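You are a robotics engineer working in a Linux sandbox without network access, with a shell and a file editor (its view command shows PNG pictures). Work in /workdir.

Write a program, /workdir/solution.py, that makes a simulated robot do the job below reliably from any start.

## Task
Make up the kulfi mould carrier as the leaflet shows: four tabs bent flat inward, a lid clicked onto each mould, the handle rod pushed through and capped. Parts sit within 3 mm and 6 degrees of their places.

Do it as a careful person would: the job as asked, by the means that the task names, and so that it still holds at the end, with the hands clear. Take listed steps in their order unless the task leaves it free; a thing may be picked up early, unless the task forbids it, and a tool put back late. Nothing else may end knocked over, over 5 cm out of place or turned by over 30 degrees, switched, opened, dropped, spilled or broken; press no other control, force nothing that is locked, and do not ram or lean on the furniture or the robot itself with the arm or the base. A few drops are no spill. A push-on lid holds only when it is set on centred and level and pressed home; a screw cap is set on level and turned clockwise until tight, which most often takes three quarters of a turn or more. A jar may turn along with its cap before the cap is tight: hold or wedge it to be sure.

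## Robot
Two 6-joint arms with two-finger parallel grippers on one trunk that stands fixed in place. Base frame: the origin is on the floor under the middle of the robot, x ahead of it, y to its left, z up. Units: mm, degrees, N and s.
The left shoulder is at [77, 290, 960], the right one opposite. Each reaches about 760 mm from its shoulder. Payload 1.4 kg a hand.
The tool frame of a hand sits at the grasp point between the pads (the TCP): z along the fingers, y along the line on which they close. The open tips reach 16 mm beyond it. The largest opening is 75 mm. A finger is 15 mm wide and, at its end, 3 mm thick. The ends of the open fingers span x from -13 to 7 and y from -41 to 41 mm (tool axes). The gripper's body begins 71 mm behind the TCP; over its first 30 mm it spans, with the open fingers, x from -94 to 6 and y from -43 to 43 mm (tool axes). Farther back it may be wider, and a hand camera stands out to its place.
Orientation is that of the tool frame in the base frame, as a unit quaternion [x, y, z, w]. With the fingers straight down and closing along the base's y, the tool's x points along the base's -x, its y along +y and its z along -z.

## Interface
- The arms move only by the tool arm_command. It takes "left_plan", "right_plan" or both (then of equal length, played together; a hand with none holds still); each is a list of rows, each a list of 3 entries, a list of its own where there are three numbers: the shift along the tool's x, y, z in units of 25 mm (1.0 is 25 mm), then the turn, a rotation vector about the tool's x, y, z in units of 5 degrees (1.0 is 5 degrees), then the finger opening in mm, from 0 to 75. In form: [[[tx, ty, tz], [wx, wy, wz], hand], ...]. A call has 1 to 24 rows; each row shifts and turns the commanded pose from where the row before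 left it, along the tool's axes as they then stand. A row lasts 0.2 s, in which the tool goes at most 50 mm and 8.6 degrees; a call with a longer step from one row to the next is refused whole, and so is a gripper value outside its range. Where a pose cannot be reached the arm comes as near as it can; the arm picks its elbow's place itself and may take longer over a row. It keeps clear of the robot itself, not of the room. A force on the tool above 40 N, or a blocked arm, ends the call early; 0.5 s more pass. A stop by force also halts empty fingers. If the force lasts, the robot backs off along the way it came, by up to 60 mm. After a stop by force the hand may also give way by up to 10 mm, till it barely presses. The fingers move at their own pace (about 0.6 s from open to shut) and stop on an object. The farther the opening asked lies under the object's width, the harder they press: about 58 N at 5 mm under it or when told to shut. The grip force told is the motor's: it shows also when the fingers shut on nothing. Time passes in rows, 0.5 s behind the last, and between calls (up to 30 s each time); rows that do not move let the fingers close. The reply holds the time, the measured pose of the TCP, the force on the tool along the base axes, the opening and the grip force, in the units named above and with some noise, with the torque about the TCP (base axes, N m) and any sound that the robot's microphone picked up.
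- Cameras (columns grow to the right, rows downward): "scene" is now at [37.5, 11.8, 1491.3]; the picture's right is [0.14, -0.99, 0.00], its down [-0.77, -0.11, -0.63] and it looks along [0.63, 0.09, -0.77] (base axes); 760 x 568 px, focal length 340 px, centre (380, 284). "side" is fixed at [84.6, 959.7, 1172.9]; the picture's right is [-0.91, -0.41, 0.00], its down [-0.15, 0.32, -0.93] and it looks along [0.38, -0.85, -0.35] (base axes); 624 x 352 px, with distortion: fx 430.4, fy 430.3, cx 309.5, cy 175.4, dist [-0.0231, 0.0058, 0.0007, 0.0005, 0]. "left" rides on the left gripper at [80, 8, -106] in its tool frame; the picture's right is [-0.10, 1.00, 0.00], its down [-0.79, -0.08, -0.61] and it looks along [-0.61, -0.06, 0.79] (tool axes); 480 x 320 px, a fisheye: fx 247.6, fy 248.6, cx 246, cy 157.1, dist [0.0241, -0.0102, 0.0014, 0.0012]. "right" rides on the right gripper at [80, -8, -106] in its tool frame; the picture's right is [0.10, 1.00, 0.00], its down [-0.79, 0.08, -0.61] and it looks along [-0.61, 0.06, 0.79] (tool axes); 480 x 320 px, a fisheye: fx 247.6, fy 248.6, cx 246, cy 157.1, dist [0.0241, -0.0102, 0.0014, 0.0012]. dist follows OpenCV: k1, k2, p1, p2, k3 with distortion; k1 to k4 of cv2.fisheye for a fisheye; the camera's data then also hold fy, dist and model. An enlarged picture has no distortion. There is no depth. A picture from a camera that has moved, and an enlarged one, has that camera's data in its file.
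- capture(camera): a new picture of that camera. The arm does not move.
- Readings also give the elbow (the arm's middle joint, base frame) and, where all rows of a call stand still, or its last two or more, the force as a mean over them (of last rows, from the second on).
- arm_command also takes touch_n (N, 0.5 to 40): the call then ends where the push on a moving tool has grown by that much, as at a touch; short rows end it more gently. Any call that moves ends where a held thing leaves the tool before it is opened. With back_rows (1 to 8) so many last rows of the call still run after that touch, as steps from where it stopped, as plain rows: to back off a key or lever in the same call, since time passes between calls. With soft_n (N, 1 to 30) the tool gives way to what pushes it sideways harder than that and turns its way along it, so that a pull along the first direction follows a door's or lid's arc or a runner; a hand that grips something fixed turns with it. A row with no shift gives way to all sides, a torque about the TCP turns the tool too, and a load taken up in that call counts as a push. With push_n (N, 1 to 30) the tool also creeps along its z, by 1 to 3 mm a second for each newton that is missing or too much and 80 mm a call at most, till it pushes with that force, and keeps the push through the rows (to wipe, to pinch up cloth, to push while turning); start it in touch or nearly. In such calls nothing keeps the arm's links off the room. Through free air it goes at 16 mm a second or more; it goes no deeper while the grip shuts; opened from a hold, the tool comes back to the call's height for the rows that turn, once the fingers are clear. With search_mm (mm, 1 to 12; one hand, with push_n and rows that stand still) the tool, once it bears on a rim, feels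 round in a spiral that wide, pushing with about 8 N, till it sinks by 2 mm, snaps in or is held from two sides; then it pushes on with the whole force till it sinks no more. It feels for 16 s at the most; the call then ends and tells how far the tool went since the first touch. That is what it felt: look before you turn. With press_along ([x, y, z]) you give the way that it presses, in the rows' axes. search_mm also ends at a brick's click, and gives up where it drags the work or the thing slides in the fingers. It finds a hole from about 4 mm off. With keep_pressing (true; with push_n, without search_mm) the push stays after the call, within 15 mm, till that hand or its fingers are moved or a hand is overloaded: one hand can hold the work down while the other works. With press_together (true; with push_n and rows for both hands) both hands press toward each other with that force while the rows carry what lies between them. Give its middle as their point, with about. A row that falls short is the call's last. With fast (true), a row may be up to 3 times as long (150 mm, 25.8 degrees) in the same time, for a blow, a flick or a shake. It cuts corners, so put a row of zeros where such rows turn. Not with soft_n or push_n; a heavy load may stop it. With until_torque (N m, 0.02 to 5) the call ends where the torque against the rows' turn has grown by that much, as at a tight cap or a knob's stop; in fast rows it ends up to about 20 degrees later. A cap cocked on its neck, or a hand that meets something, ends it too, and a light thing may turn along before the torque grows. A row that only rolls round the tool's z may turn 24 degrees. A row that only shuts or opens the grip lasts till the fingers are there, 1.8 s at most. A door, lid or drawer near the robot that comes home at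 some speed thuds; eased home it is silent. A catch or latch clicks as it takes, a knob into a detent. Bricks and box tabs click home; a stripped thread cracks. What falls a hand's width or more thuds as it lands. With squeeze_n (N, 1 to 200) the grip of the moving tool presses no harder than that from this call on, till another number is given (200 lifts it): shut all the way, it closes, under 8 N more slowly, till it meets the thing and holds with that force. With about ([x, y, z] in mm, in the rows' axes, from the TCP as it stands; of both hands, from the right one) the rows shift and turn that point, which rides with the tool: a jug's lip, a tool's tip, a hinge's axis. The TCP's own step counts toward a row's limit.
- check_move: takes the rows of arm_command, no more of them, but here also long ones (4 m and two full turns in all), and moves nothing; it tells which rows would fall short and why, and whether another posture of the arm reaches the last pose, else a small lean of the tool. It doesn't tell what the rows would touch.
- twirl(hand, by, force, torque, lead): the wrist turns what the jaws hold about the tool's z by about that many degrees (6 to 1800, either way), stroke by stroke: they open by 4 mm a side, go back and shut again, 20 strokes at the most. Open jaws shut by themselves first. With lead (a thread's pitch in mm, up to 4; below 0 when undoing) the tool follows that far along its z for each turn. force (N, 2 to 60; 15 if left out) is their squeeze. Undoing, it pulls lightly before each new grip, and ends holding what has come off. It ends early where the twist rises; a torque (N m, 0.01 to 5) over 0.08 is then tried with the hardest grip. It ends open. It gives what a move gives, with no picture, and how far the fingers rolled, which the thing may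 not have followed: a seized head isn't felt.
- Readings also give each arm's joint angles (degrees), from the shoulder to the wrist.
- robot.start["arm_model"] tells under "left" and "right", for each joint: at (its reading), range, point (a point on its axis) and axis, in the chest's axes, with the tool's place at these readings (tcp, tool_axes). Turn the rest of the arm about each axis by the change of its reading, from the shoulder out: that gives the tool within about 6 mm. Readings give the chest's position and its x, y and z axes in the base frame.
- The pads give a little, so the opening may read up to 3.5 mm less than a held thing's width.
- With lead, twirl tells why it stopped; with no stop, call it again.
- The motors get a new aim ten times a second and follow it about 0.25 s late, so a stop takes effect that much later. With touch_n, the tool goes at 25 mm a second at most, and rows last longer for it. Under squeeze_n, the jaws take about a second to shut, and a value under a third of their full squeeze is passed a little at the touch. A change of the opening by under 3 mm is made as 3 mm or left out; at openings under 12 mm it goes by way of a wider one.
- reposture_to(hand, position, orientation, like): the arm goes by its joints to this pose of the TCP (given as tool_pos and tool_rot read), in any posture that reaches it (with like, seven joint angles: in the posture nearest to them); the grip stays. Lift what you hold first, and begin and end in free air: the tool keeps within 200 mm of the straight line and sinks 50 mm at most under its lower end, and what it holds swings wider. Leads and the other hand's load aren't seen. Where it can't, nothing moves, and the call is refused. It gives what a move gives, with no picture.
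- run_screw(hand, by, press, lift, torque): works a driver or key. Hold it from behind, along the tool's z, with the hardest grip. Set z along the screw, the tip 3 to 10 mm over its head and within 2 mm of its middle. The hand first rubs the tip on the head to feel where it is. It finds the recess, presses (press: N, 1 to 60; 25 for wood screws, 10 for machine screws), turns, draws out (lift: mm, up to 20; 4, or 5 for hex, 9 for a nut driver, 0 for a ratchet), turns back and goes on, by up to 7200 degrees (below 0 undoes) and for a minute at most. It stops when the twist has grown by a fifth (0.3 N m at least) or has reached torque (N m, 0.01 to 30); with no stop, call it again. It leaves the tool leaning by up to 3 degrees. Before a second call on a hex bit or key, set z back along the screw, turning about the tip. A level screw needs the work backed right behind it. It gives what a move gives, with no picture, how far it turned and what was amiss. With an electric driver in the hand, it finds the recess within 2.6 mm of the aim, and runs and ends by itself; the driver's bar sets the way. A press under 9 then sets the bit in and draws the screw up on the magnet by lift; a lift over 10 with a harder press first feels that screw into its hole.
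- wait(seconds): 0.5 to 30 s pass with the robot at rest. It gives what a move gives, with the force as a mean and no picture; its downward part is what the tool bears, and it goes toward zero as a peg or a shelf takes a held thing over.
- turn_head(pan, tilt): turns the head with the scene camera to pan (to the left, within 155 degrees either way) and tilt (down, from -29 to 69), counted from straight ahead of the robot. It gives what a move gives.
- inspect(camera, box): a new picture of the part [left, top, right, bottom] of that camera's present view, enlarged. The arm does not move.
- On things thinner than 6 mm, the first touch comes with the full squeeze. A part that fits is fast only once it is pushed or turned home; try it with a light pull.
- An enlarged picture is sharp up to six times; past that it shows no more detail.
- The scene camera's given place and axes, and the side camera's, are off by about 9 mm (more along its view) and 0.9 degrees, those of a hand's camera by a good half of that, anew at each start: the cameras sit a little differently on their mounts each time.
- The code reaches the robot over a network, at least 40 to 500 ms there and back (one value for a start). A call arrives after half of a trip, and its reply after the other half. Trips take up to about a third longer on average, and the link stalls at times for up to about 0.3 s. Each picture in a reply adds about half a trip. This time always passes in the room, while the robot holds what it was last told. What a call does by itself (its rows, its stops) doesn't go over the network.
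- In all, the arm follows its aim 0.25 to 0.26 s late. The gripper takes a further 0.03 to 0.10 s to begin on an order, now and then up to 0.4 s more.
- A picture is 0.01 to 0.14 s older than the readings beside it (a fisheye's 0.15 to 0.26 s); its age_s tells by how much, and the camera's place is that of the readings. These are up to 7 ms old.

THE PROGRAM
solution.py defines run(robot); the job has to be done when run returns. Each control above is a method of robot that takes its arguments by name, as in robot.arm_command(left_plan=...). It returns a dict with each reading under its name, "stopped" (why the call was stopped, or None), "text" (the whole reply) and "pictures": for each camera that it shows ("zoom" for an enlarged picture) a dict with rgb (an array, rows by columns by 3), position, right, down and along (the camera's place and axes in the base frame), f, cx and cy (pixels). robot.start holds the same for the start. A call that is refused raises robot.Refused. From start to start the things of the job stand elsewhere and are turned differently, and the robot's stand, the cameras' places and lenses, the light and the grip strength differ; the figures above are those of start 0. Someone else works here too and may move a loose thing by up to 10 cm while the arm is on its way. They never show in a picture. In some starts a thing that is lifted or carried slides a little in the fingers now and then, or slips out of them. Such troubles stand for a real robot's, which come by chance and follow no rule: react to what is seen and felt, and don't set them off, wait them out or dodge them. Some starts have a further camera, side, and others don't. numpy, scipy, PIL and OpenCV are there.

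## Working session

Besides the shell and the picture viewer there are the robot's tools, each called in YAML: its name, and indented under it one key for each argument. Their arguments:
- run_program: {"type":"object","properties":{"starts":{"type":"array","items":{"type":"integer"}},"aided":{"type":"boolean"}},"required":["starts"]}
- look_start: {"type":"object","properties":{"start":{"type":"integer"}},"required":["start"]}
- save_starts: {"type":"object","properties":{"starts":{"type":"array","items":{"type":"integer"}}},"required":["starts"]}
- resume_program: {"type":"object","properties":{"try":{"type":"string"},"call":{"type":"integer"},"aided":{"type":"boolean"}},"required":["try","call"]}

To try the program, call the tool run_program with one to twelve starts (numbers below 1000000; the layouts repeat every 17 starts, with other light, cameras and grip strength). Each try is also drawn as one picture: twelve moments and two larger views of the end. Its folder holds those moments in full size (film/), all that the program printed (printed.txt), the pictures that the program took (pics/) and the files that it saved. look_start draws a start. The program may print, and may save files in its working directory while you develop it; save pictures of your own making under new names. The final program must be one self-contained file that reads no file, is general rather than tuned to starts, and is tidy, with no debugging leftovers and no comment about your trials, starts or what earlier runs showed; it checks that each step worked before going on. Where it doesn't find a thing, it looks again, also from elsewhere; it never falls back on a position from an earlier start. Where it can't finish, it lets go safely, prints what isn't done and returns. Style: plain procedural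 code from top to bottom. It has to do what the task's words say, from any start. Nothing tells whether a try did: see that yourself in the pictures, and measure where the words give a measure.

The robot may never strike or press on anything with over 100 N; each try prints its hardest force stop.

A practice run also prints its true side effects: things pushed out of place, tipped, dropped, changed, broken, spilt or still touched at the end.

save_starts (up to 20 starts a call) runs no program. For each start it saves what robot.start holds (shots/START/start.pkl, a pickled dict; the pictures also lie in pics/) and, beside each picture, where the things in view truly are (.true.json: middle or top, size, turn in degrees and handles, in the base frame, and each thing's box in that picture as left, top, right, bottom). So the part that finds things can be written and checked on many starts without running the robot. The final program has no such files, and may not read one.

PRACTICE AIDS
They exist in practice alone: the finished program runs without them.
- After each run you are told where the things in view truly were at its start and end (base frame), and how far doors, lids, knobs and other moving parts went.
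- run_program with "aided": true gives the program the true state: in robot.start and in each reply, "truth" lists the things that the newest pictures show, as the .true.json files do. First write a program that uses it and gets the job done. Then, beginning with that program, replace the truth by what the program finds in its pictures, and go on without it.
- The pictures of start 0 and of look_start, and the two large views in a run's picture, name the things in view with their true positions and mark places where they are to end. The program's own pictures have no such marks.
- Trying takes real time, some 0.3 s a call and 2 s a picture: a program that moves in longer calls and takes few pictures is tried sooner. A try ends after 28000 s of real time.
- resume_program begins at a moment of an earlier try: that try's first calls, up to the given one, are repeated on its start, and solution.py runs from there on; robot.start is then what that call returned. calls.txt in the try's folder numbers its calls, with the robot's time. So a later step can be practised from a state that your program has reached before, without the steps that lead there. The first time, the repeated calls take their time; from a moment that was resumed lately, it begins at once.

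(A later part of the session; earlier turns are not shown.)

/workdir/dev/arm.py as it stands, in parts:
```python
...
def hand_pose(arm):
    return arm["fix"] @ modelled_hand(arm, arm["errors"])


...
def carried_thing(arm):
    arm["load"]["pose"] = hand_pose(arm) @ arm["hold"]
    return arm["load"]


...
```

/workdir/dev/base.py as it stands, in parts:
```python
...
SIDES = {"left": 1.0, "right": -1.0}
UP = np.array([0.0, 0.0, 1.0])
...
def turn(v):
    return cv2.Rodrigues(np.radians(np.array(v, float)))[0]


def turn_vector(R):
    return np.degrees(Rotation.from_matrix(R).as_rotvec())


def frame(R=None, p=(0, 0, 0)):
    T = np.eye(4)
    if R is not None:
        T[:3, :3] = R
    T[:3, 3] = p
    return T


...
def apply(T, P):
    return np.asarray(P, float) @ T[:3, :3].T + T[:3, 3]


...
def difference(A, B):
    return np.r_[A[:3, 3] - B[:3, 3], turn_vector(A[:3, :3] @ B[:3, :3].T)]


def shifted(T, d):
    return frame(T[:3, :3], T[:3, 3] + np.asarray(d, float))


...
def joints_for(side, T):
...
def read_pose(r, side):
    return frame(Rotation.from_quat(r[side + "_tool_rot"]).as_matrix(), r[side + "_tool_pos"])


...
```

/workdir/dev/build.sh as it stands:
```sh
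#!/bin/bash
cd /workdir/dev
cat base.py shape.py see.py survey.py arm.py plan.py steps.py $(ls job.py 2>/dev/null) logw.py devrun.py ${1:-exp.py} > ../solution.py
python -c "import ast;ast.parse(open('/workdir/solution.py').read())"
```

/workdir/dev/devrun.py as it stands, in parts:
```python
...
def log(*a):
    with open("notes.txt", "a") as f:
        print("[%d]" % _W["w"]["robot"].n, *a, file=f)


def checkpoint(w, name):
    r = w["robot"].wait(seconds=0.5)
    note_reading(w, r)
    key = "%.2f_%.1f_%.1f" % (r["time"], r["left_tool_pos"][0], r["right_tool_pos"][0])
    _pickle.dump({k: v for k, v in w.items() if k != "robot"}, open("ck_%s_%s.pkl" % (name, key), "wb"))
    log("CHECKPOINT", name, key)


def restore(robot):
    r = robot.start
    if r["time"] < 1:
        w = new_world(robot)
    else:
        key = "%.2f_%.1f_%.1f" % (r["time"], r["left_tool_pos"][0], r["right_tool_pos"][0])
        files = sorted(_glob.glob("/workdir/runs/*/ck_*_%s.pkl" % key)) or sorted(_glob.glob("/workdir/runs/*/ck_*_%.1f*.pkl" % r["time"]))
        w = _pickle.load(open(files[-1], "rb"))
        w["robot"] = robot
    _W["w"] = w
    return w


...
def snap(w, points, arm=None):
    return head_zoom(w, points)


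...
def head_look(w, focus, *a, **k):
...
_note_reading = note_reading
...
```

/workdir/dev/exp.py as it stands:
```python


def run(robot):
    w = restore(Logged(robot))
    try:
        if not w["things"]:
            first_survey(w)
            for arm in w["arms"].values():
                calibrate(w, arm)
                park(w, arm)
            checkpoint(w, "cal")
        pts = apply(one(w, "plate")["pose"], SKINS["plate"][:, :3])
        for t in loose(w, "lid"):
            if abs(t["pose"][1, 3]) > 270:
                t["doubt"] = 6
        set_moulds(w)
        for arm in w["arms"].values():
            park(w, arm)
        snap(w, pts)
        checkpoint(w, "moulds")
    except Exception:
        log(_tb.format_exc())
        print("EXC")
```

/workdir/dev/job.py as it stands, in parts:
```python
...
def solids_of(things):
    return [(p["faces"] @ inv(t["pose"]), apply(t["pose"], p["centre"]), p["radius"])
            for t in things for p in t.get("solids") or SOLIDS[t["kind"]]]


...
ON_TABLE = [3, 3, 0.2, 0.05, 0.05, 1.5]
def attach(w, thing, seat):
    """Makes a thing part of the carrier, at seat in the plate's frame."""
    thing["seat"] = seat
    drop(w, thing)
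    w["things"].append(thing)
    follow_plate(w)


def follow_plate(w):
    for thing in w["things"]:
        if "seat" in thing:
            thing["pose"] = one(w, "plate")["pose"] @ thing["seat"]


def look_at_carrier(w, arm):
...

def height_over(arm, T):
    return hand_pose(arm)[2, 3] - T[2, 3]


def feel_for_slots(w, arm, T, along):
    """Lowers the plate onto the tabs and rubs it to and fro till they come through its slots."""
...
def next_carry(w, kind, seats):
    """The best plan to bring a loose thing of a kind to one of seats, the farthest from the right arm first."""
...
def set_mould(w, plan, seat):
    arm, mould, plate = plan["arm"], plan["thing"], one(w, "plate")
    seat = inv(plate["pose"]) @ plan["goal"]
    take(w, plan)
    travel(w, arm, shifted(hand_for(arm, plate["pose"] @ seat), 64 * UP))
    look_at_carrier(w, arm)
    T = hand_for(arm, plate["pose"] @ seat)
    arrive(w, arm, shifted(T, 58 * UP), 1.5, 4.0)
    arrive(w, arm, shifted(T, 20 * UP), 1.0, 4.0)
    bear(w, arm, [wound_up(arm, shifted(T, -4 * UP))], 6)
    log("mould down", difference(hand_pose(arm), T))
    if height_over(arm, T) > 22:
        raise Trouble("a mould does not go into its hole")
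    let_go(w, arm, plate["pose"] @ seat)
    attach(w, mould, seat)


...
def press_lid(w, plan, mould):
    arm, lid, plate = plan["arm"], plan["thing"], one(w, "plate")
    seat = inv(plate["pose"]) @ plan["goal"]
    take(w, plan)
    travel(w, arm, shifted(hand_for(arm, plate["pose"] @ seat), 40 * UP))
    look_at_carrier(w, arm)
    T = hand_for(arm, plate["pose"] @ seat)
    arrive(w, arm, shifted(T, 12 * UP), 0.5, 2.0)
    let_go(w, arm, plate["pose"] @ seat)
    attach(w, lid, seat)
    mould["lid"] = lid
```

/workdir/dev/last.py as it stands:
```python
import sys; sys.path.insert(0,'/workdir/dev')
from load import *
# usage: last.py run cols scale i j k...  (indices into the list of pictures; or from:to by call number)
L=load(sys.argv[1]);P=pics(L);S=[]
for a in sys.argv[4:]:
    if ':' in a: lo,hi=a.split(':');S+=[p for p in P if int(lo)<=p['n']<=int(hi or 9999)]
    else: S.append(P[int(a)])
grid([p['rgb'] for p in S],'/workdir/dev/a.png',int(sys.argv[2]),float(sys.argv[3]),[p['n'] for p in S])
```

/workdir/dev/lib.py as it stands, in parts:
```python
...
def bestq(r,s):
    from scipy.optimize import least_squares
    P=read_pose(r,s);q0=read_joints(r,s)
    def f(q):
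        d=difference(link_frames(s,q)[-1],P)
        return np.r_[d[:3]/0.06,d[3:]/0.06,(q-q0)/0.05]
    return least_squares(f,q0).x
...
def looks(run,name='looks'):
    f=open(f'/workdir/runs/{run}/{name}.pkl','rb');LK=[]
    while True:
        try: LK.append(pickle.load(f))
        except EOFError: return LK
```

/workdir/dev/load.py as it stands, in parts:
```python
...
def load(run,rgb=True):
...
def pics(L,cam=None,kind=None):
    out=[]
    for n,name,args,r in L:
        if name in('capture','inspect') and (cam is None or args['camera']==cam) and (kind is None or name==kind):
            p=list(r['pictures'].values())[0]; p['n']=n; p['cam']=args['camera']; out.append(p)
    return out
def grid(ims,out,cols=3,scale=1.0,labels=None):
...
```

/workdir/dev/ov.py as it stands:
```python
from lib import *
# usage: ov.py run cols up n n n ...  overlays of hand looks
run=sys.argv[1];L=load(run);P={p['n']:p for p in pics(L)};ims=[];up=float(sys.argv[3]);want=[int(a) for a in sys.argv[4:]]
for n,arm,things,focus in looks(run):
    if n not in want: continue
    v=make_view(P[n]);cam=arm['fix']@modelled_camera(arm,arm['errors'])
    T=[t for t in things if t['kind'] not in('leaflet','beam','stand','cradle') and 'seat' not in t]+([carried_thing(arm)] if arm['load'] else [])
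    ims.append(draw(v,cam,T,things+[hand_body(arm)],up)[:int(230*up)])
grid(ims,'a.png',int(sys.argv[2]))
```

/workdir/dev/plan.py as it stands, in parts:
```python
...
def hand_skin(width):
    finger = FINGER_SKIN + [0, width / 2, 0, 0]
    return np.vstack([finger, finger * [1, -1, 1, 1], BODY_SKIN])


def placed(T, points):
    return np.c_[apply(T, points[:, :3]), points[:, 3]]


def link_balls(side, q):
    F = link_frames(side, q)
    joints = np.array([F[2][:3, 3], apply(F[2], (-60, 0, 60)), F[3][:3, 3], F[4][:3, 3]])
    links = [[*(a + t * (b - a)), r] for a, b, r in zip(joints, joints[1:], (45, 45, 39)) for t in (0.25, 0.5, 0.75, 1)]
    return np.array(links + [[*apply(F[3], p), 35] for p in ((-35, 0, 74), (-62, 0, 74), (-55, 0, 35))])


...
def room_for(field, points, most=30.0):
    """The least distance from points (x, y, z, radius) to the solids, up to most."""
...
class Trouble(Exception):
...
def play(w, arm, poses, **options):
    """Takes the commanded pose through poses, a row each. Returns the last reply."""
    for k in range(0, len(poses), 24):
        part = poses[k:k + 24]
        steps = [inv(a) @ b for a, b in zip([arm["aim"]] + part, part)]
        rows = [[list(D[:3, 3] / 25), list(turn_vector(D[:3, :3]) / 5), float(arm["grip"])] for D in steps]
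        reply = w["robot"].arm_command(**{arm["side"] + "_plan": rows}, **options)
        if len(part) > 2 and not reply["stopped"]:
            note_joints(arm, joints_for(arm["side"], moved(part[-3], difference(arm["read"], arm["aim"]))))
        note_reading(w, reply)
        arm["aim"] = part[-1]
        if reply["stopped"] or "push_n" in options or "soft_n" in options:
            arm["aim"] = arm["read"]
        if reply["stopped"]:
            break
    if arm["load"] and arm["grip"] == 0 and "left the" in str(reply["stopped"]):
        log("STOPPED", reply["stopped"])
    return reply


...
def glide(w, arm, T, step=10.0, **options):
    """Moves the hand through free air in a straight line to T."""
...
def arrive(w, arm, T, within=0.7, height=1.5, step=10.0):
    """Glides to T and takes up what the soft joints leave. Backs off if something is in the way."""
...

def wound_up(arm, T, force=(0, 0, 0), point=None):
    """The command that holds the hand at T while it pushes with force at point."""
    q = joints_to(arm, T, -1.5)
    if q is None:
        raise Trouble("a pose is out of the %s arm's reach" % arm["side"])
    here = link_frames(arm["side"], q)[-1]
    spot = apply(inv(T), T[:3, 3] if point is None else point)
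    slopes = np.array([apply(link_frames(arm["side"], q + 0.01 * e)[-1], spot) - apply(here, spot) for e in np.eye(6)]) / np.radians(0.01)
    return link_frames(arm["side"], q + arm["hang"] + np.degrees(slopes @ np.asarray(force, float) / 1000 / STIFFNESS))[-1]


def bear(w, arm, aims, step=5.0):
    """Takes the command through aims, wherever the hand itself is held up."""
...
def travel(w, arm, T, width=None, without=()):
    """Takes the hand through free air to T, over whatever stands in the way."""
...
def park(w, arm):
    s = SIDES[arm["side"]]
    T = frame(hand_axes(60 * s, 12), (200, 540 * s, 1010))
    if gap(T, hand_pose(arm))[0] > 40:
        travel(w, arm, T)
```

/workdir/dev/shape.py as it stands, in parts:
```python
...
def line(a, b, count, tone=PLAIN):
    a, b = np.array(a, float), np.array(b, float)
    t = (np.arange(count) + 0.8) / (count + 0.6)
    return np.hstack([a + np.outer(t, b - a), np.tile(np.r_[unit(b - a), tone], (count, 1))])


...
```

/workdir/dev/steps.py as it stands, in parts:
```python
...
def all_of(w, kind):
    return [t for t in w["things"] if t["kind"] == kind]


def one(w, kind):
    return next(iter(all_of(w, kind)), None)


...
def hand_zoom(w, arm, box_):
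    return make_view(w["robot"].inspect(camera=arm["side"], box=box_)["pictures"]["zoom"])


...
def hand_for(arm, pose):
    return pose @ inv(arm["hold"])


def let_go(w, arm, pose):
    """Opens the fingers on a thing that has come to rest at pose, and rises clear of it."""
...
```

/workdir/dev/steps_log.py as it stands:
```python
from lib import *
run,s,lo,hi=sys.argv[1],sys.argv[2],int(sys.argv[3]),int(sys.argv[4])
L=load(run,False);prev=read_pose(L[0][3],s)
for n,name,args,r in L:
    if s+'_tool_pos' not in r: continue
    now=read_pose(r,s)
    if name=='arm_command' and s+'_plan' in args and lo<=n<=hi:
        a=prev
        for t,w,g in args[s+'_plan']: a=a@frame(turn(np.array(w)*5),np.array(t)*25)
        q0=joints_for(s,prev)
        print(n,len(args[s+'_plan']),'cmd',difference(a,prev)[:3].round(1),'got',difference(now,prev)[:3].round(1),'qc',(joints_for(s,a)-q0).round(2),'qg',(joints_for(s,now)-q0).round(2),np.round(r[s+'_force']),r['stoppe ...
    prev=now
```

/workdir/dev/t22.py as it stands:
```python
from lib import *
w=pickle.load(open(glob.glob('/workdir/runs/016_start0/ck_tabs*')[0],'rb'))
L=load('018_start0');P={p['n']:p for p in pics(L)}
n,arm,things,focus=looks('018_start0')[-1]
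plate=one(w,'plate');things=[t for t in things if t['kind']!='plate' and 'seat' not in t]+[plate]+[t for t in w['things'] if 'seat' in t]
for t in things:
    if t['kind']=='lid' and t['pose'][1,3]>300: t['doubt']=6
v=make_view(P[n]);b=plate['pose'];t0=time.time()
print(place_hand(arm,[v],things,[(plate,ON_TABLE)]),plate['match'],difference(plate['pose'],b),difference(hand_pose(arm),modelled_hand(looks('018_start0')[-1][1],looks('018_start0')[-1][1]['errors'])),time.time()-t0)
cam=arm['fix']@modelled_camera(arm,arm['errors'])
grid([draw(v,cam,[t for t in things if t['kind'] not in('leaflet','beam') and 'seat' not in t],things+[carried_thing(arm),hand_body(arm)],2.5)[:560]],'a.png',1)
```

View /workdir/dev/a.png

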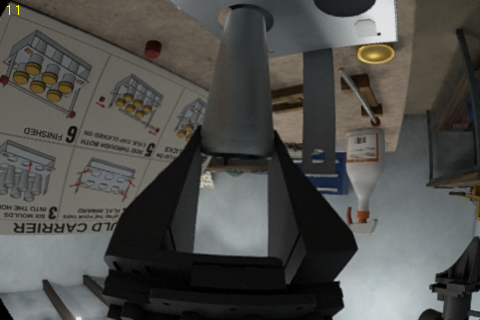

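```bash
cd /workdir/dev; python steps_log.py 019_start0 right 8 40 | cut -c1-330; python steps_log.py 017_start0 right 11 15 | cut -c1-330
```

```text
8 6 cmd [-0.1 -0.1 40.4] got [-3.8  0.1 35.3] qc [-0.01 -7.2  -4.31 11.49 -0.01 -0.01] qg [ 0.01 -6.87 -3.91 11.76  0.01  0.  ] [ 0.  0. -2.] 
9 24 cmd [ 40.3 444.5  98.5] got [ 42.2 443.6 103.6] qc [ 46.95  43.88 -84.88  40.09  -2.8   -0.97] qg [ 46.99  43.74 -85.58  40.5   -2.1   -1.34] [-1. -1. -0.] 
10 6 cmd [-23.8  40.4 -68.4] got [-24.7  39.5 -75.3] qc [  4.16   4.51   7.71 -12.33  -0.13  -0.07] qg [  4.11   5.15   7.62 -12.01  -0.33  -0.03] [1. 0. 1.] 
12 2 cmd [1.9 4.1 4.5] got [1.  3.4 5.5] qc [ 0.17 -0.78  1.66 -3.03  0.47  0.83] qg [ 0.15 -1.21  2.25 -3.28  0.25  0.62] [ 1.  0. -1.] 
13 5 cmd [  0.4   0.9 -39.2] got [  6.1   8.1 -14.6] qc [ 0.08  2.43  4.62 -6.94  0.26  0.24] qg [ 0.09  1.18  3.19 -7.4   0.24  0.18] [1. 1. 4.] 
14 5 cmd [-1.8 -2.6 39.1] got [-5.2 -6.7 12.2] qc [-0.07 -2.57 -4.32  6.78 -0.26 -0.24] qg [-0.01 -0.7  -3.44  7.07  0.05 -0.  ] [-0. -0. -1.] 
11 6 cmd [-24.   40.5 -68.9] got [-28.5  42.4 -67.1] qc [  4.19   4.66   7.56 -12.32  -0.1   -0.05] qg [  4.71   4.16   8.05 -12.34   0.35   0.35] [7. 7. 1.] 
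13 2 cmd [ 6.4 -0.9 -3.7] got [ 6.1 -0.3 -2.8] qc [-0.61  0.2   1.09 -2.31 -0.34  0.16] qg [-0.54  0.21  0.92 -2.2  -0.34 -0.13] [-8. -9. -1.] 
14 5 cmd [  0.2   0.1 -38.9] got [  0.6   0.8 -38.6] qc [-0.03  2.21  4.98 -7.14  0.02  0.32] qg [ 0.01  2.23  5.01 -7.4   0.11  0.36] [1. 2. 1.] 
15 6 cmd [ -1.5   0.7 -24.3] got [  0.9   0.7 -19.5] qc [ 0.13  1.92  2.06 -3.75 -0.08 -0.06] qg [-0.04  1.65  1.67 -3.48 -0.04  0.1 ] [-1. -1.  1.] 
```

View /workdir/runs/019_start0/film.png

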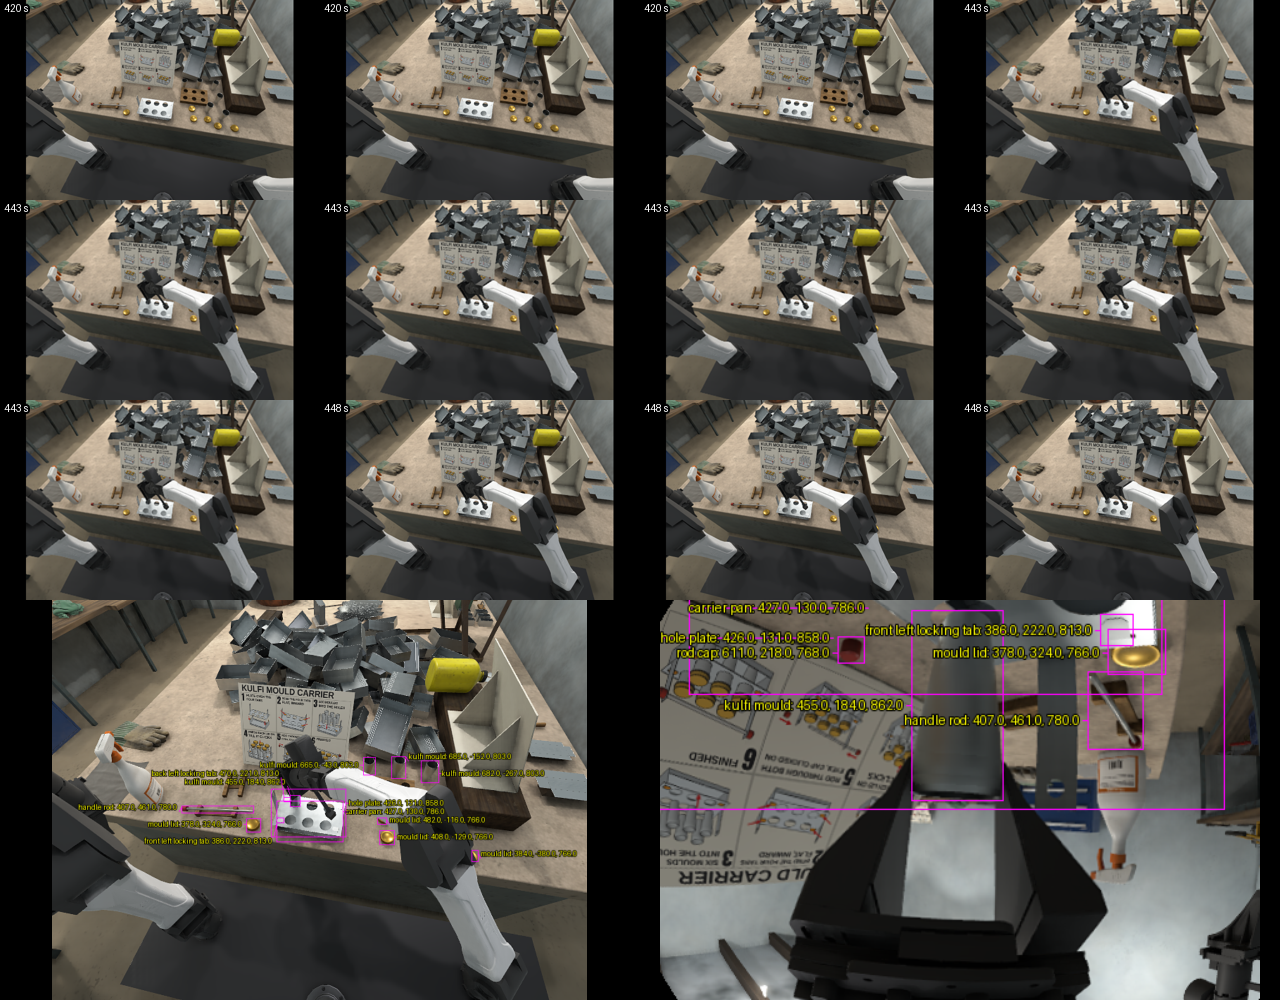

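```bash
cd /workdir/dev; cat > t23.py <<'E'
from lib import *
for run,ns in (('019_start0',(12,13)),('017_start0',(13,14,15))):
    L=load(run,False);n,arm,things,focus=[x for x in looks(run) if x[0] in (11,12)][0]
    plate=[t for t in things if t['kind']=='plate'][0];print(plate['pose'][:3,3])
    for n,name,a,r in L:
        if n in ns:
            arm['q']=joints_for('right',read_pose(r,'right'));T=hand_pose(arm)
            cam=apply(T,(87,-8,-117));P=placed(T,hand_skin(40));B=link_balls('right',arm['q'])
            print(run,n,'tcp',T[:3,3],'z',T[:3,2],'cam',cam,'mould',(T@arm['hold'])[:3,3],'room',room_for(solids_of([plate]),P),room_for(solids_of([plate]),B),arm['q'])
E
python t23.py
```

```text
[429.71 126.62 811.42]
019_start0 12 tcp [459.36 177.9  905.39] z [ 0.45  0.6  -0.66] cam [378.56  56.86 917.24] mould [463.25 183.79 820.39] room 25.919114310157138 30.0 [50.46 47.96 63.42 19.13 87.36 -0.72]
019_start0 13 tcp [465.51 185.62 890.68] z [ 0.47  0.63 -0.62] cam [384.07  64.49 894.87] mould [472.32 194.9  806.16] room 24.62699104117553 30.0 [50.55 49.14 66.61 11.73 87.6  -0.54]
[430.41 126.58 811.35]
017_start0 13 tcp [462.09 176.89 904.  ] z [ 0.45  0.6  -0.66] cam [381.02  56.07 916.35] mould [466.54 182.82 819.88] room 25.473878122967417 30.0 [50.32 48.23 63.22 19.22 87.5  -1.04]
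017_start0 14 tcp [462.72 176.91 865.43] z [ 0.46  0.6  -0.66] cam [381.01  56.48 877.35] mould [467.12 183.18 781.33] room 23.508867608412718 30.0 [50.33 50.47 68.23 11.82 87.61 -0.68]
017_start0 15 tcp [463.64 177.22 845.95] z [ 0.46  0.6  -0.66] cam [381.78  56.85 857.45] mould [468.09 183.74 761.87] room 18.832768359466694 30.0 [50.29 52.12 69.89  8.34 87.57 -0.58]
```

```bash
cd /workdir/dev; cat >> t22.py <<'E'
m=carried_thing(arm)
print('middle rel plate',apply(m['pose'],(0,0,43.5))-plate['pose'][:3,3],'axis',m['pose'][:3,2],'yaw',turn_vector(plate['pose'][:3,:3]))
print('truth', np.array([451-422,180-126,862-811.3]))
E
python t22.py; python - <<'E'
from lib import *
for run in ('017_start0','018_start0','019_start0'):
    n,arm,things,focus=[x for x in looks(run) if x[0] in (11,12)][0]
    print(arm['hold'][:3,3],turn_vector(arm['hold'][:3,:3]),carried_thing(arm)['pose'][:3,2])
E
```

```text
(np.float64(0.5595854922279793), np.int64(193)) 0.8192771084337349 [ 0.03  1.94  0.08  0.01  0.01 -0.64] [-0.54 -0.34 -3.58 -0.32  0.2   0.05] 0.37700724601745605
middle rel plate [30.61 54.29 51.07] axis [0.02 0.02 1.  ] yaw [  0.03   0.03 -91.08]
truth [29.  54.  50.7]
[58.1   0.3  61.28] [  -0.35 -131.58    0.06] [0.01 0.02 1.  ]
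[59.49  0.15 60.96] [  -0.2  -131.19   -0.24] [0.01 0.02 1.  ]
[59.21  0.12 61.4 ] [  -0.11 -131.51   -0.22] [0.02 0.03 1.  ]
```

```bash
cd /workdir/dev; cat > t24.py <<'E'
from lib import *
import matplotlib; matplotlib.use('Agg'); import matplotlib.pyplot as plt
rows=[]
for run in ('015_start0','016_start0','017_start0'):
    L=load(run,False)
    for s in SIDES:
        if run=='015_start0': aim=read_pose(L[0][3],s)
        else: aim=pickle.load(open(glob.glob('/workdir/runs/'+{'016_start0':'015_start0/ck_plate*','017_start0':'016_start0/ck_tabs*'}[run])[0],'rb'))['arms'][s]['aim']
        prev=bestq(L[0][3],s)
        for n,name,a,r in L:
            if name=='arm_command' and s+'_plan' in a:
                qs=[joints_for(s,aim)]
                for t,w_,g in a[s+'_plan']:
                    aim=aim@frame(turn(np.array(w_)*5),np.array(t)*25);qs.append(joints_for(s,aim))
                q=bestq(r,s)
                if any(x is None for x in qs): continue
                last=qs[-1]-qs[max(0,len(qs)-4)]
                rows.append((s,qs[-1]-q,q-prev,last,r[s+'_width'],r[s+'_force'],n,run));prev=q
fig,ax=plt.subplots(2,3,figsize=(13,7))
for j in range(6):
    for s,c in (('left','b'),('right','r')):
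        R=[r for r in rows if r[0]==s and r[4]>1]
        x=np.array([r[3][j] for r in R]);y=np.array([r[1][j] for r in R]);m=np.array([abs(r[2][j])>0.1 for r in R])
        ax.flat[j].scatter(np.arcsinh(x*3)[m],y[m],c=c,s=9);ax.flat[j].scatter(np.arcsinh(x*3)[~m],y[~m],c=c,s=9,marker='x',linewidths=0.5);ax.flat[j].grid(True);ax.flat[j].set_ylim(-1.3,1.3)
plt.tight_layout();plt.savefig('a.png',dpi=85)
E
python t24.py
```

```text
Traceback (most recent call last):
  File "/workdir/dev/t24.py", line 2, in <module>
    import matplotlib; matplotlib.use('Agg'); import matplotlib.pyplot as plt
    ^^^^^^^^^^^^^^^^^
ModuleNotFoundError: No module named 'matplotlib'
```

View /workdir/dev/a.png

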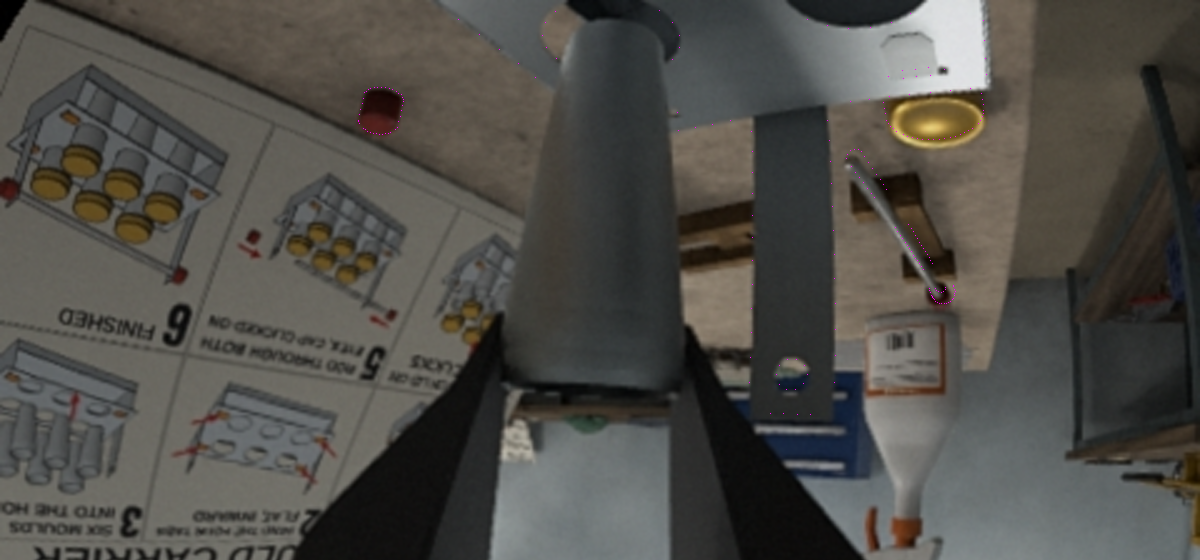

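```bash
cd /workdir/dev; cat >> lib.py <<'E'
def scatter(series,xl,yl,size=(420,300),title=''):
    im=np.full((size[1],size[0],3),255,np.uint8)
    f=lambda x,y:(int((x-xl[0])/(xl[1]-xl[0])*size[0]),int((yl[1]-y)/(yl[1]-yl[0])*size[1]))
    st=10**np.floor(np.log10(yl[1]-yl[0]))/2
    for y in np.arange(np.ceil(yl[0]/st)*st,yl[1],st):
        cv2.line(im,f(xl[0],y),f(xl[1],y),(200,200,200) if abs(y)>1e-9 else (0,0,0));cv2.putText(im,'%g'%round(y,3),f(xl[0],y),0,0.35,(0,0,0))
    cv2.line(im,f(0,yl[0]),f(0,yl[1]),(0,0,0));cv2.rectangle(im,(0,0),(size[0]-1,size[1]-1),(0,0,0));cv2.putText(im,title,(60,14),0,0.5,(0,0,0))
    for X,Y,c,r in series:
        for x,y in zip(X,Y): cv2.circle(im,f(x,y),r,c,-1)
    return im
E
python - <<'E'
s=open('t24.py').read()
s=s.replace("import matplotlib; matplotlib.use('Agg'); import matplotlib.pyplot as plt\n","")
s=s[:s.index('fig,ax')]+'''ims=[]
for j in range(6):
    S=[]
    for s,c in (('left',(0,0,255)),('right',(255,0,0))):
        R=[r for r in rows if r[0]==s and r[4]>1]
        x=np.array([r[3][j] for r in R]);y=np.array([r[1][j] for r in R]);m=np.array([abs(r[2][j])>0.1 for r in R])
        S+=[(np.arcsinh(x*3)[m],y[m],c,2),(np.arcsinh(x*3)[~m],y[~m],c,1)]
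    ims.append(scatter(S,(-5,5),(-1.3,1.3),title='J%d'%(j+1)))
grid(ims,'a.png',3)
'''
open('t24.py','w').write(s)
E
python t24.py
```

```text
(no output)
```

View /workdir/dev/a.png

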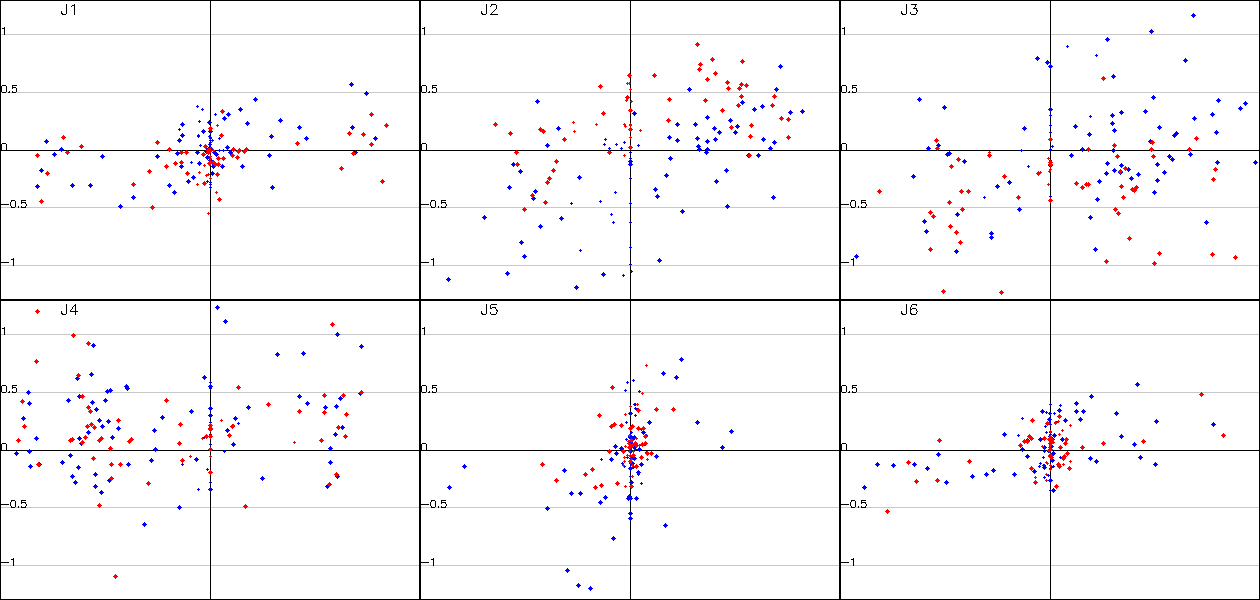

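```bash
cd /workdir/dev; python - <<'E'
s=open('plan.py').read()
s=s.replace('''def wound_up(''','''def short_of(arm, T, back=UP):
    return (hand_pose(arm)[:3, 3] - T[:3, 3]) @ back


def enter(w, arm, T, stops, back=UP):
    """Takes the hand toward T in short steps, to each of stops mm short of it. Returns whether it got through."""
    arrive(w, arm, shifted(T, stops[0] * back), 0.7, 1.5, 6.0)
    slack = (arm["aim"] - arm["read"])[:3, 3] @ back
    for stop in stops[1:]:
        glide(w, arm, shifted(T, stop * back), 3.0)
        if short_of(arm, T, back) > stop + 4 and slack - (arm["aim"] - arm["read"])[:3, 3] @ back > 9:
            return False
    return short_of(arm, T, back) < stops[-2]


def wound_up(''')
open('plan.py','w').write(s)
s=open('job.py').read()
s=s.replace('''def height_over(arm, T):
    return hand_pose(arm)[2, 3] - T[2, 3]


''','').replace('height_over(','short_of(')
a=s.index('    travel(w, arm, shifted(hand_for(arm, plate["pose"] @ seat), 64 * UP))');b=s.index('    let_go(w, arm, plate["pose"] @ seat)\n    attach(w, mould')
s=s[:a]+'''    travel(w, arm, shifted(hand_for(arm, plate["pose"] @ seat), 70 * UP))
    for _ in range(4):
        look_at_carrier(w, arm)
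        T = hand_for(arm, plate["pose"] @ seat)
        if enter(w, arm, T, (57, 51, 45, 37)):
            break
        log("mould caught", difference(hand_pose(arm), T))
        bear(w, arm, [wound_up(arm, shifted(T, 70 * UP))])
    else:
        raise Trouble("a mould does not go into its hole")
    glide(w, arm, shifted(T, 18 * UP), 6.0)
    glide(w, arm, shifted(T, -2 * UP), 5.0)
    log("mould down", difference(hand_pose(arm), T))
'''+s[b:]
open('job.py','w').write(s)
E
./build.sh
```

```text
(no output)
```

resume_program:
  try: "016_start0"
  call: 221

```text
start 0: the program ran to its end; ended at 679 s after 151 calls; force stops 0; side effects: none; picture: runs/020_start0/film.png
truly, at the start (base frame, mm): carrier pan middle [515.0, 152.0, 786.0], turned -85.0 degrees; hole plate middle [533.0, 449.0, 824.0], turned -80.0 degrees; kulfi mould middle [665.0, -43.0, 803.0], turned -152.0 degrees; kulfi mould middle [682.0, -267.0, 803.0], turned 155.0 degrees; kulfi mould middle [685.0, -152.0, 803.0], turned 31.0 degrees; kulfi mould middle [479.0, -215.0, 803.0], turned 88.0 degrees; kulfi mould middle [565.0, -282.0, 803.0], turned 5.0 degrees; kulfi mould middle [438.0, -303.0, 803.0], turned 137.0 degrees; handle rod middle [407.0, 461.0, 780.0], turned -173.0 degrees; mould lid middle [392.0, 136.0, 766.0], turned -150.0 degrees; mould lid middle [381.0, 23.0, 766.0], turned 64.0 degrees; mould lid middle [417.0, -220.0, 766.0], turned -94.0 degrees; mould lid middle [467.0, -2.0, 766.0], turned -176.0 degrees; mould lid middle [482.0, -116.0, 766.0], turned -93.0 degrees; mould lid middle [408.0, -129.0, 766.0], turned -166.0 degrees; rod cap middle [611.0, 218.0, 768.0], turned 0.0 degrees
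truly, at the end (base frame, mm): carrier pan middle [423.0, 125.0, 786.0], turned -90.0 degrees; hole plate middle [422.0, 126.0, 858.0], turned -90.0 degrees; kulfi mould middle [389.0, 127.0, 806.0], turned -123.0 degrees; kulfi mould middle [456.0, 69.0, 806.0], turned 149.0 degrees; kulfi mould middle [389.0, 69.0, 805.0], turned 60.0 degrees; kulfi mould middle [391.0, 185.0, 806.0], turned 128.0 degrees; kulfi mould middle [456.0, 126.0, 805.0], turned 46.0 degrees; kulfi mould middle [456.0, 185.0, 806.0], turned -170.0 degrees; handle rod middle [407.0, 461.0, 780.0], turned -173.0 degrees; mould lid middle [378.0, 324.0, 766.0], turned -126.0 degrees; mould lid middle [384.0, -380.0, 766.0], turned 3.0 degrees; mould lid middle [417.0, -220.0, 766.0], turned -94.0 degrees; mould lid middle [382.0, -280.0, 766.0], turned 101.0 degrees; mould lid middle [482.0, -116.0, 766.0], turned -93.0 degrees; mould lid middle [408.0, -129.0, 766.0], turned -166.0 degrees; rod cap middle [611.0, 218.0, 768.0], turned 0.0 degrees
```

```bash
cd /workdir/dev; cut -c1-200 ../runs/020_start0/notes.txt; python last.py 020_start0 1 1 -1
```

```text
[2] look r 0.82/387 [ 0.02  1.98  0.6   0.5  -0.18  0.18] | mould 1.00/40 [ 0.05 -0.13  0.   -0.    0.   -0.  ]
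[13] load mould 0.85 [ 1.04  0.11  0.41 -0.16  0.36  0.  ]
[13] look r 0.59/195 [-0.37 -0.25 -3.69 -0.32  0.19  0.03] | plate 0.85/75 [ 0.01  2.09  0.08  0.01  0.01 -0.67]
[26] mould down [ 1.04  1.14  0.72  0.25 -0.3  -0.04]
[31] look r 0.92/332 [-0.46 -0.35  0.94  0.15 -0.1   0.02] | mould 1.00/40 [-0.26  0.3  -0.   -0.    0.    0.  ]
[40] load mould 0.95 [-3.16 -0.07 -0.63 -0.35  1.41  0.05]
[40] look r 0.63/212 [-0.08 -0.66 -2.38 -0.25  0.14 -0.05] | plate 0.87/82 [-0.6  -1.12  0.06  0.01  0.    0.  ]
[48] mould down [ 1.08  1.12  1.24  0.35 -0.39 -0.33]
[53] look r 0.98/262 [-0.28  0.73 -0.47  0.19 -0.01  0.09] | mould 1.00/40 [ 0.36  0.13  0.   -0.    0.    0.  ]
[62] load mould 0.88 [ 1.76 -0.09 -0.26 -0.21 -0.51 -0.02]
[62] look r 0.75/199 [-0.1  -0.02 -0.96 -0.28 -0.05  0.25] | plate 0.88/85 [ 0.48 -0.4   0.07  0.01  0.    0.39]
[73] mould down [ 1.49  0.76  1.09  0.51 -0.57 -0.17]
[78] look r 0.98/63 [-1.19  1.94 -1.42  0.13  0.19  0.17] | mould 1.00/40 [ 0.75 -1.27  0.   -0.   -0.    0.  ]
[85] load mould 0.71 [-1.03  0.26 -0.08  0.45  0.23 -0.01]
[85] look r 0.91/286 [ 0.22 -0.67 -1.11 -0.16  0.11  0.05] | plate 0.89/97 [ 0.15 -0.16  0.07 -0.01 -0.    0.37]
[99] mould down [ 0.4   0.7   0.16  0.06 -0.41  0.06]
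[104] look r 1.00/80 [-0.47  0.38 -0.82 -0.08  0.04  0.11] | mould 1.00/40 [ 0.34  0.17 -0.   -0.    0.   -0.  ]
[112] load mould 0.77 [ 0.34  0.41  0.18 -0.08  0.38  0.  ]
[112] look r 0.74/153 [-0.48 -0.19 -0.76 -0.13  0.02  0.13] | plate 0.94/62 [-1.48  0.08  0.01  0.    0.   -0.4 ]
[120] mould down [ 1.1   0.9   0.49  0.45 -0.56  0.27]
[125] look r 0.00/0 [ 0.    0.   -0.01 -0.    0.01  0.  ] | mould 1.00/40 [-0.07 -0.3  -0.    0.   -0.    0.  ]
[135] load mould 0.68 [ 0.77  0.18  0.25 -0.15  0.78  0.01]
[135] look r 0.59/200 [ 0.58  0.19  0.16 -0.14 -0.13 -0.03] | plate 0.92/118 [ 1.57 -0.59  0.06  0.01  0.   -0.22]
[144] mould down [-0.03  1.27  0.55  0.67 -0.33  0.31]
[151] CHECKPOINT moulds 678.60_189.5_196.0
```

View /workdir/dev/a.png

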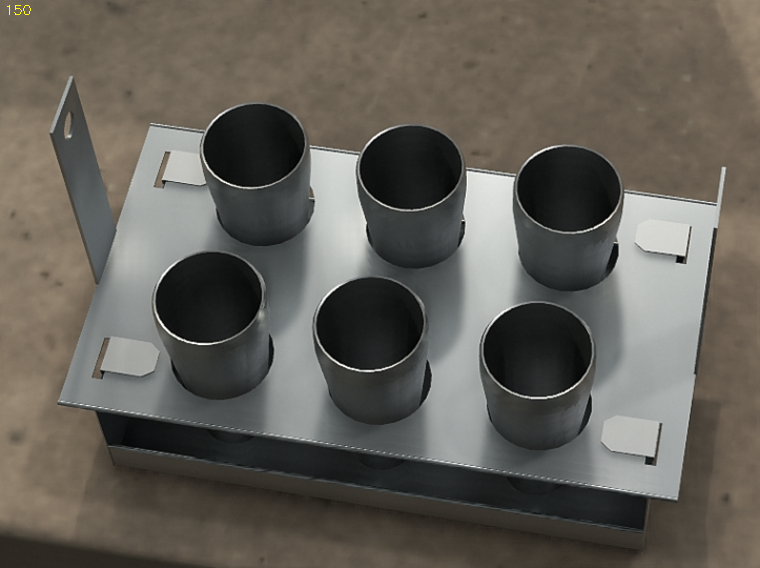

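```bash
cd /workdir/dev
python - <<'E'
s=open('job.py').read()
a=s.index('    arrive(w, arm, shifted(T, 12 * UP), 0.5, 2.0)');b=s.index('    let_go(w, arm, plate["pose"] @ seat)\n    attach(w, lid')
s=s[:a]+'''    arrive(w, arm, shifted(T, 20 * UP), 1.0, 3.0)
    look_at_carrier(w, arm)
    hand_zoom(w, arm, [170, 20, 320, 170])
    T = hand_for(arm, plate["pose"] @ seat)
    log("enter", enter(w, arm, T, (13, 9, 5)), difference(hand_pose(arm), T))
    for force in (1, 4, 8, 14, 20, 26, 32):
        bear(w, arm, [wound_up(arm, T, -force * UP, apply(T @ arm["hold"], (0, 0, 6)))])
        log("press", force, difference(hand_pose(arm), T), arm["force"])
        if "click" in w["heard"]:
            break
    w["heard"] = ""
'''+s[b:]
open('job.py','w').write(s)
s=open('exp.py').read()
a=s.index('        for t in loose');b=s.index('    except')
s=s[:a]+'''        for k in range(2):
            seats = [(t["seat"] @ frame(None, (0, 0, 79)), [t]) for t in all_of(w, "mould") if "lid" not in t]
            plan, seat, under = next_carry(w, "lid", seats)
            log("plan", plan["arm"]["side"], plan["merit"], plan["grasp"][:3, 2])
            press_lid(w, plan, under[0])
            park(w, plan["arm"])
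            snap(w, pts)
        checkpoint(w, "lids2")
'''+s[b:]
open('exp.py','w').write(s)
E
./build.sh
```

```text
(no output)
```

resume_program:
  try: "020_start0"
  call: 372

```text
start 0: the program crashed; ended at 679 s after 0 calls; force stops 0; side effects: none; picture: runs/021_start0/film.png
truly, at the start (base frame, mm): carrier pan middle [515.0, 152.0, 786.0], turned -85.0 degrees; hole plate middle [533.0, 449.0, 824.0], turned -80.0 degrees; kulfi mould middle [665.0, -43.0, 803.0], turned -152.0 degrees; kulfi mould middle [682.0, -267.0, 803.0], turned 155.0 degrees; kulfi mould middle [685.0, -152.0, 803.0], turned 31.0 degrees; kulfi mould middle [479.0, -215.0, 803.0], turned 88.0 degrees; kulfi mould middle [565.0, -282.0, 803.0], turned 5.0 degrees; kulfi mould middle [438.0, -303.0, 803.0], turned 137.0 degrees; handle rod middle [407.0, 461.0, 780.0], turned -173.0 degrees; mould lid middle [392.0, 136.0, 766.0], turned -150.0 degrees; mould lid middle [381.0, 23.0, 766.0], turned 64.0 degrees; mould lid middle [417.0, -220.0, 766.0], turned -94.0 degrees; mould lid middle [467.0, -2.0, 766.0], turned -176.0 degrees; mould lid middle [482.0, -116.0, 766.0], turned -93.0 degrees; mould lid middle [408.0, -129.0, 766.0], turned -166.0 degrees; rod cap middle [611.0, 218.0, 768.0], turned 0.0 degrees
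truly, at the end (base frame, mm): carrier pan middle [425.0, 128.0, 786.0], turned -90.0 degrees; hole plate middle [424.0, 129.0, 858.0], turned -90.0 degrees; kulfi mould middle [391.0, 130.0, 806.0], turned -122.0 degrees; kulfi mould middle [456.0, 72.0, 806.0], turned 150.0 degrees; kulfi mould middle [732.0, -115.0, 776.0], turned 171.0 degrees; kulfi mould middle [392.0, 188.0, 805.0], turned 129.0 degrees; kulfi mould middle [457.0, 128.0, 805.0], turned 46.0 degrees; kulfi mould middle [458.0, 188.0, 806.0], turned -171.0 degrees; handle rod middle [407.0, 461.0, 780.0], turned -173.0 degrees; mould lid middle [378.0, 324.0, 766.0], turned -126.0 degrees; mould lid middle [384.0, -380.0, 766.0], turned 3.0 degrees; mould lid middle [417.0, -220.0, 766.0], turned -94.0 degrees; mould lid middle [382.0, -280.0, 766.0], turned 101.0 degrees; mould lid middle [482.0, -116.0, 766.0], turned -93.0 degrees; mould lid middle [408.0, -129.0, 766.0], turned -166.0 degrees; rod cap middle [611.0, 218.0, 768.0], turned 0.0 degrees
Traceback (most recent call last):
  File "solution.py", line 1779, in run
    w = restore(Logged(robot))
  File "solution.py", line 1718, in restore
    w = _pickle.load(open(files[-1], "rb"))
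                          ~~~~~^^^^
IndexError: list index out of range
```

```bash
cd /workdir/dev; cut -c1-200 ../runs/021_start0/notes.txt; python - <<'E'
from load import *
L=load('021_start0');P=[p for p in pics(L) if p['rgb'].shape[0]!=320]
grid([p['rgb'] for p in P],'a.png',2,0.85,[p['n'] for p in P])
E
```

```text
cut: ../runs/021_start0/notes.txt: No such file or directory
Traceback (most recent call last):
  File "<stdin>", line 3, in <module>
  File "/workdir/dev/load.py", line 35, in grid
    h=max(i.shape[0] for i in ims);w=max(i.shape[1] for i in ims)
ValueError: max() iterable argument is empty
```

View /workdir/dev/a.png

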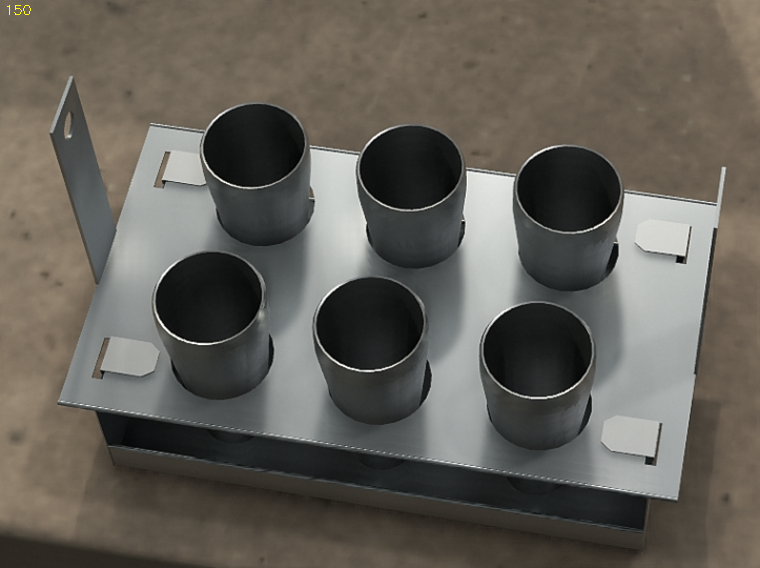

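```bash
cd /workdir/dev; python - <<'E'
s=open('devrun.py').read()
a=s.index('        key = "%.2f_%.1f_%.1f" % (r["time"], r["left_tool_pos"][0], r["right_tool_pos"][0])\n        files');b=s.index('        w["robot"] = robot')
s=s[:a]+'''        files = sorted(_glob.glob("/workdir/runs/%s/ck_*.pkl" % FROM), key=lambda f: abs(float(f.split("_")[-3]) - r["time"]))
        w = _pickle.load(open(files[0], "rb"))
        _note_reading(w, r)
'''+s[b:]
s=s.replace('_W = {}\n','_W = {}\nFROM = "*"\n')
open('devrun.py','w').write(s)
s=open('exp.py').read()
s=s.replace('def run(robot)','FROM = "020_*"\n\n\ndef run(robot)')
s=s.replace('''        for k in range(2):''','''        head_look(w, [(one(w, "plate"), ON_TABLE)])
        follow_plate(w)
        for k in range(2):''')
open('exp.py','w').write(s)
E
./build.sh
```

```text
(no output)
```

resume_program:
  try: "020_start0"
  call: 372

```text
start 0: the program ran to its end; ended at 810 s after 67 calls; force stops 0; side effects: none; picture: runs/022_start0/film.png
truly, at the start (base frame, mm): carrier pan middle [515.0, 152.0, 786.0], turned -85.0 degrees; hole plate middle [533.0, 449.0, 824.0], turned -80.0 degrees; kulfi mould middle [665.0, -43.0, 803.0], turned -152.0 degrees; kulfi mould middle [682.0, -267.0, 803.0], turned 155.0 degrees; kulfi mould middle [685.0, -152.0, 803.0], turned 31.0 degrees; kulfi mould middle [479.0, -215.0, 803.0], turned 88.0 degrees; kulfi mould middle [565.0, -282.0, 803.0], turned 5.0 degrees; kulfi mould middle [438.0, -303.0, 803.0], turned 137.0 degrees; handle rod middle [407.0, 461.0, 780.0], turned -173.0 degrees; mould lid middle [392.0, 136.0, 766.0], turned -150.0 degrees; mould lid middle [381.0, 23.0, 766.0], turned 64.0 degrees; mould lid middle [417.0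, -220.0, 766.0], turned -94.0 degrees; mould lid middle [467.0, -2.0, 766.0], turned -176.0 degrees; mould lid middle [482.0, -116.0, 766.0], turned -93.0 degrees; mould lid middle [408.0, -129.0, 766.0], turned -166.0 degrees; rod cap middle [611.0, 218.0, 768.0], turned 0.0 degrees
truly, at the end (base frame, mm): carrier pan middle [423.0, 128.0, 786.0], turned -91.0 degrees; hole plate middle [422.0, 127.0, 858.0], turned -91.0 degrees; kulfi mould middle [389.0, 129.0, 806.0], turned -123.0 degrees; kulfi mould middle [454.0, 70.0, 806.0], turned 150.0 degrees; kulfi mould middle [732.0, -115.0, 776.0], turned 171.0 degrees; kulfi mould middle [390.0, 184.0, 805.0], turned 130.0 degrees; kulfi mould middle [455.0, 127.0, 805.0], turned 46.0 degrees; kulfi mould middle [456.0, 186.0, 806.0], turned -173.0 degrees; handle rod middle [407.0, 461.0, 780.0], turned -173.0 degrees; mould lid middle [456.0, 186.0, 845.0], turned -171.0 degrees; mould lid middle [384.0, -380.0, 766.0], turned 3.0 degrees; mould lid middle [417.0, -220.0, 766.0], turned -94.0 degrees; mould lid middle [382.0, -280.0, 766.0], turned 101.0 degrees; mould lid middle [390.0, 184.0, 845.0], turned -63.0 degrees; mould lid middle [408.0, -129.0, 766.0], turned -166.0 degrees; rod cap middle [611.0, 218.0, 768.0], turned 0.0 degrees
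```

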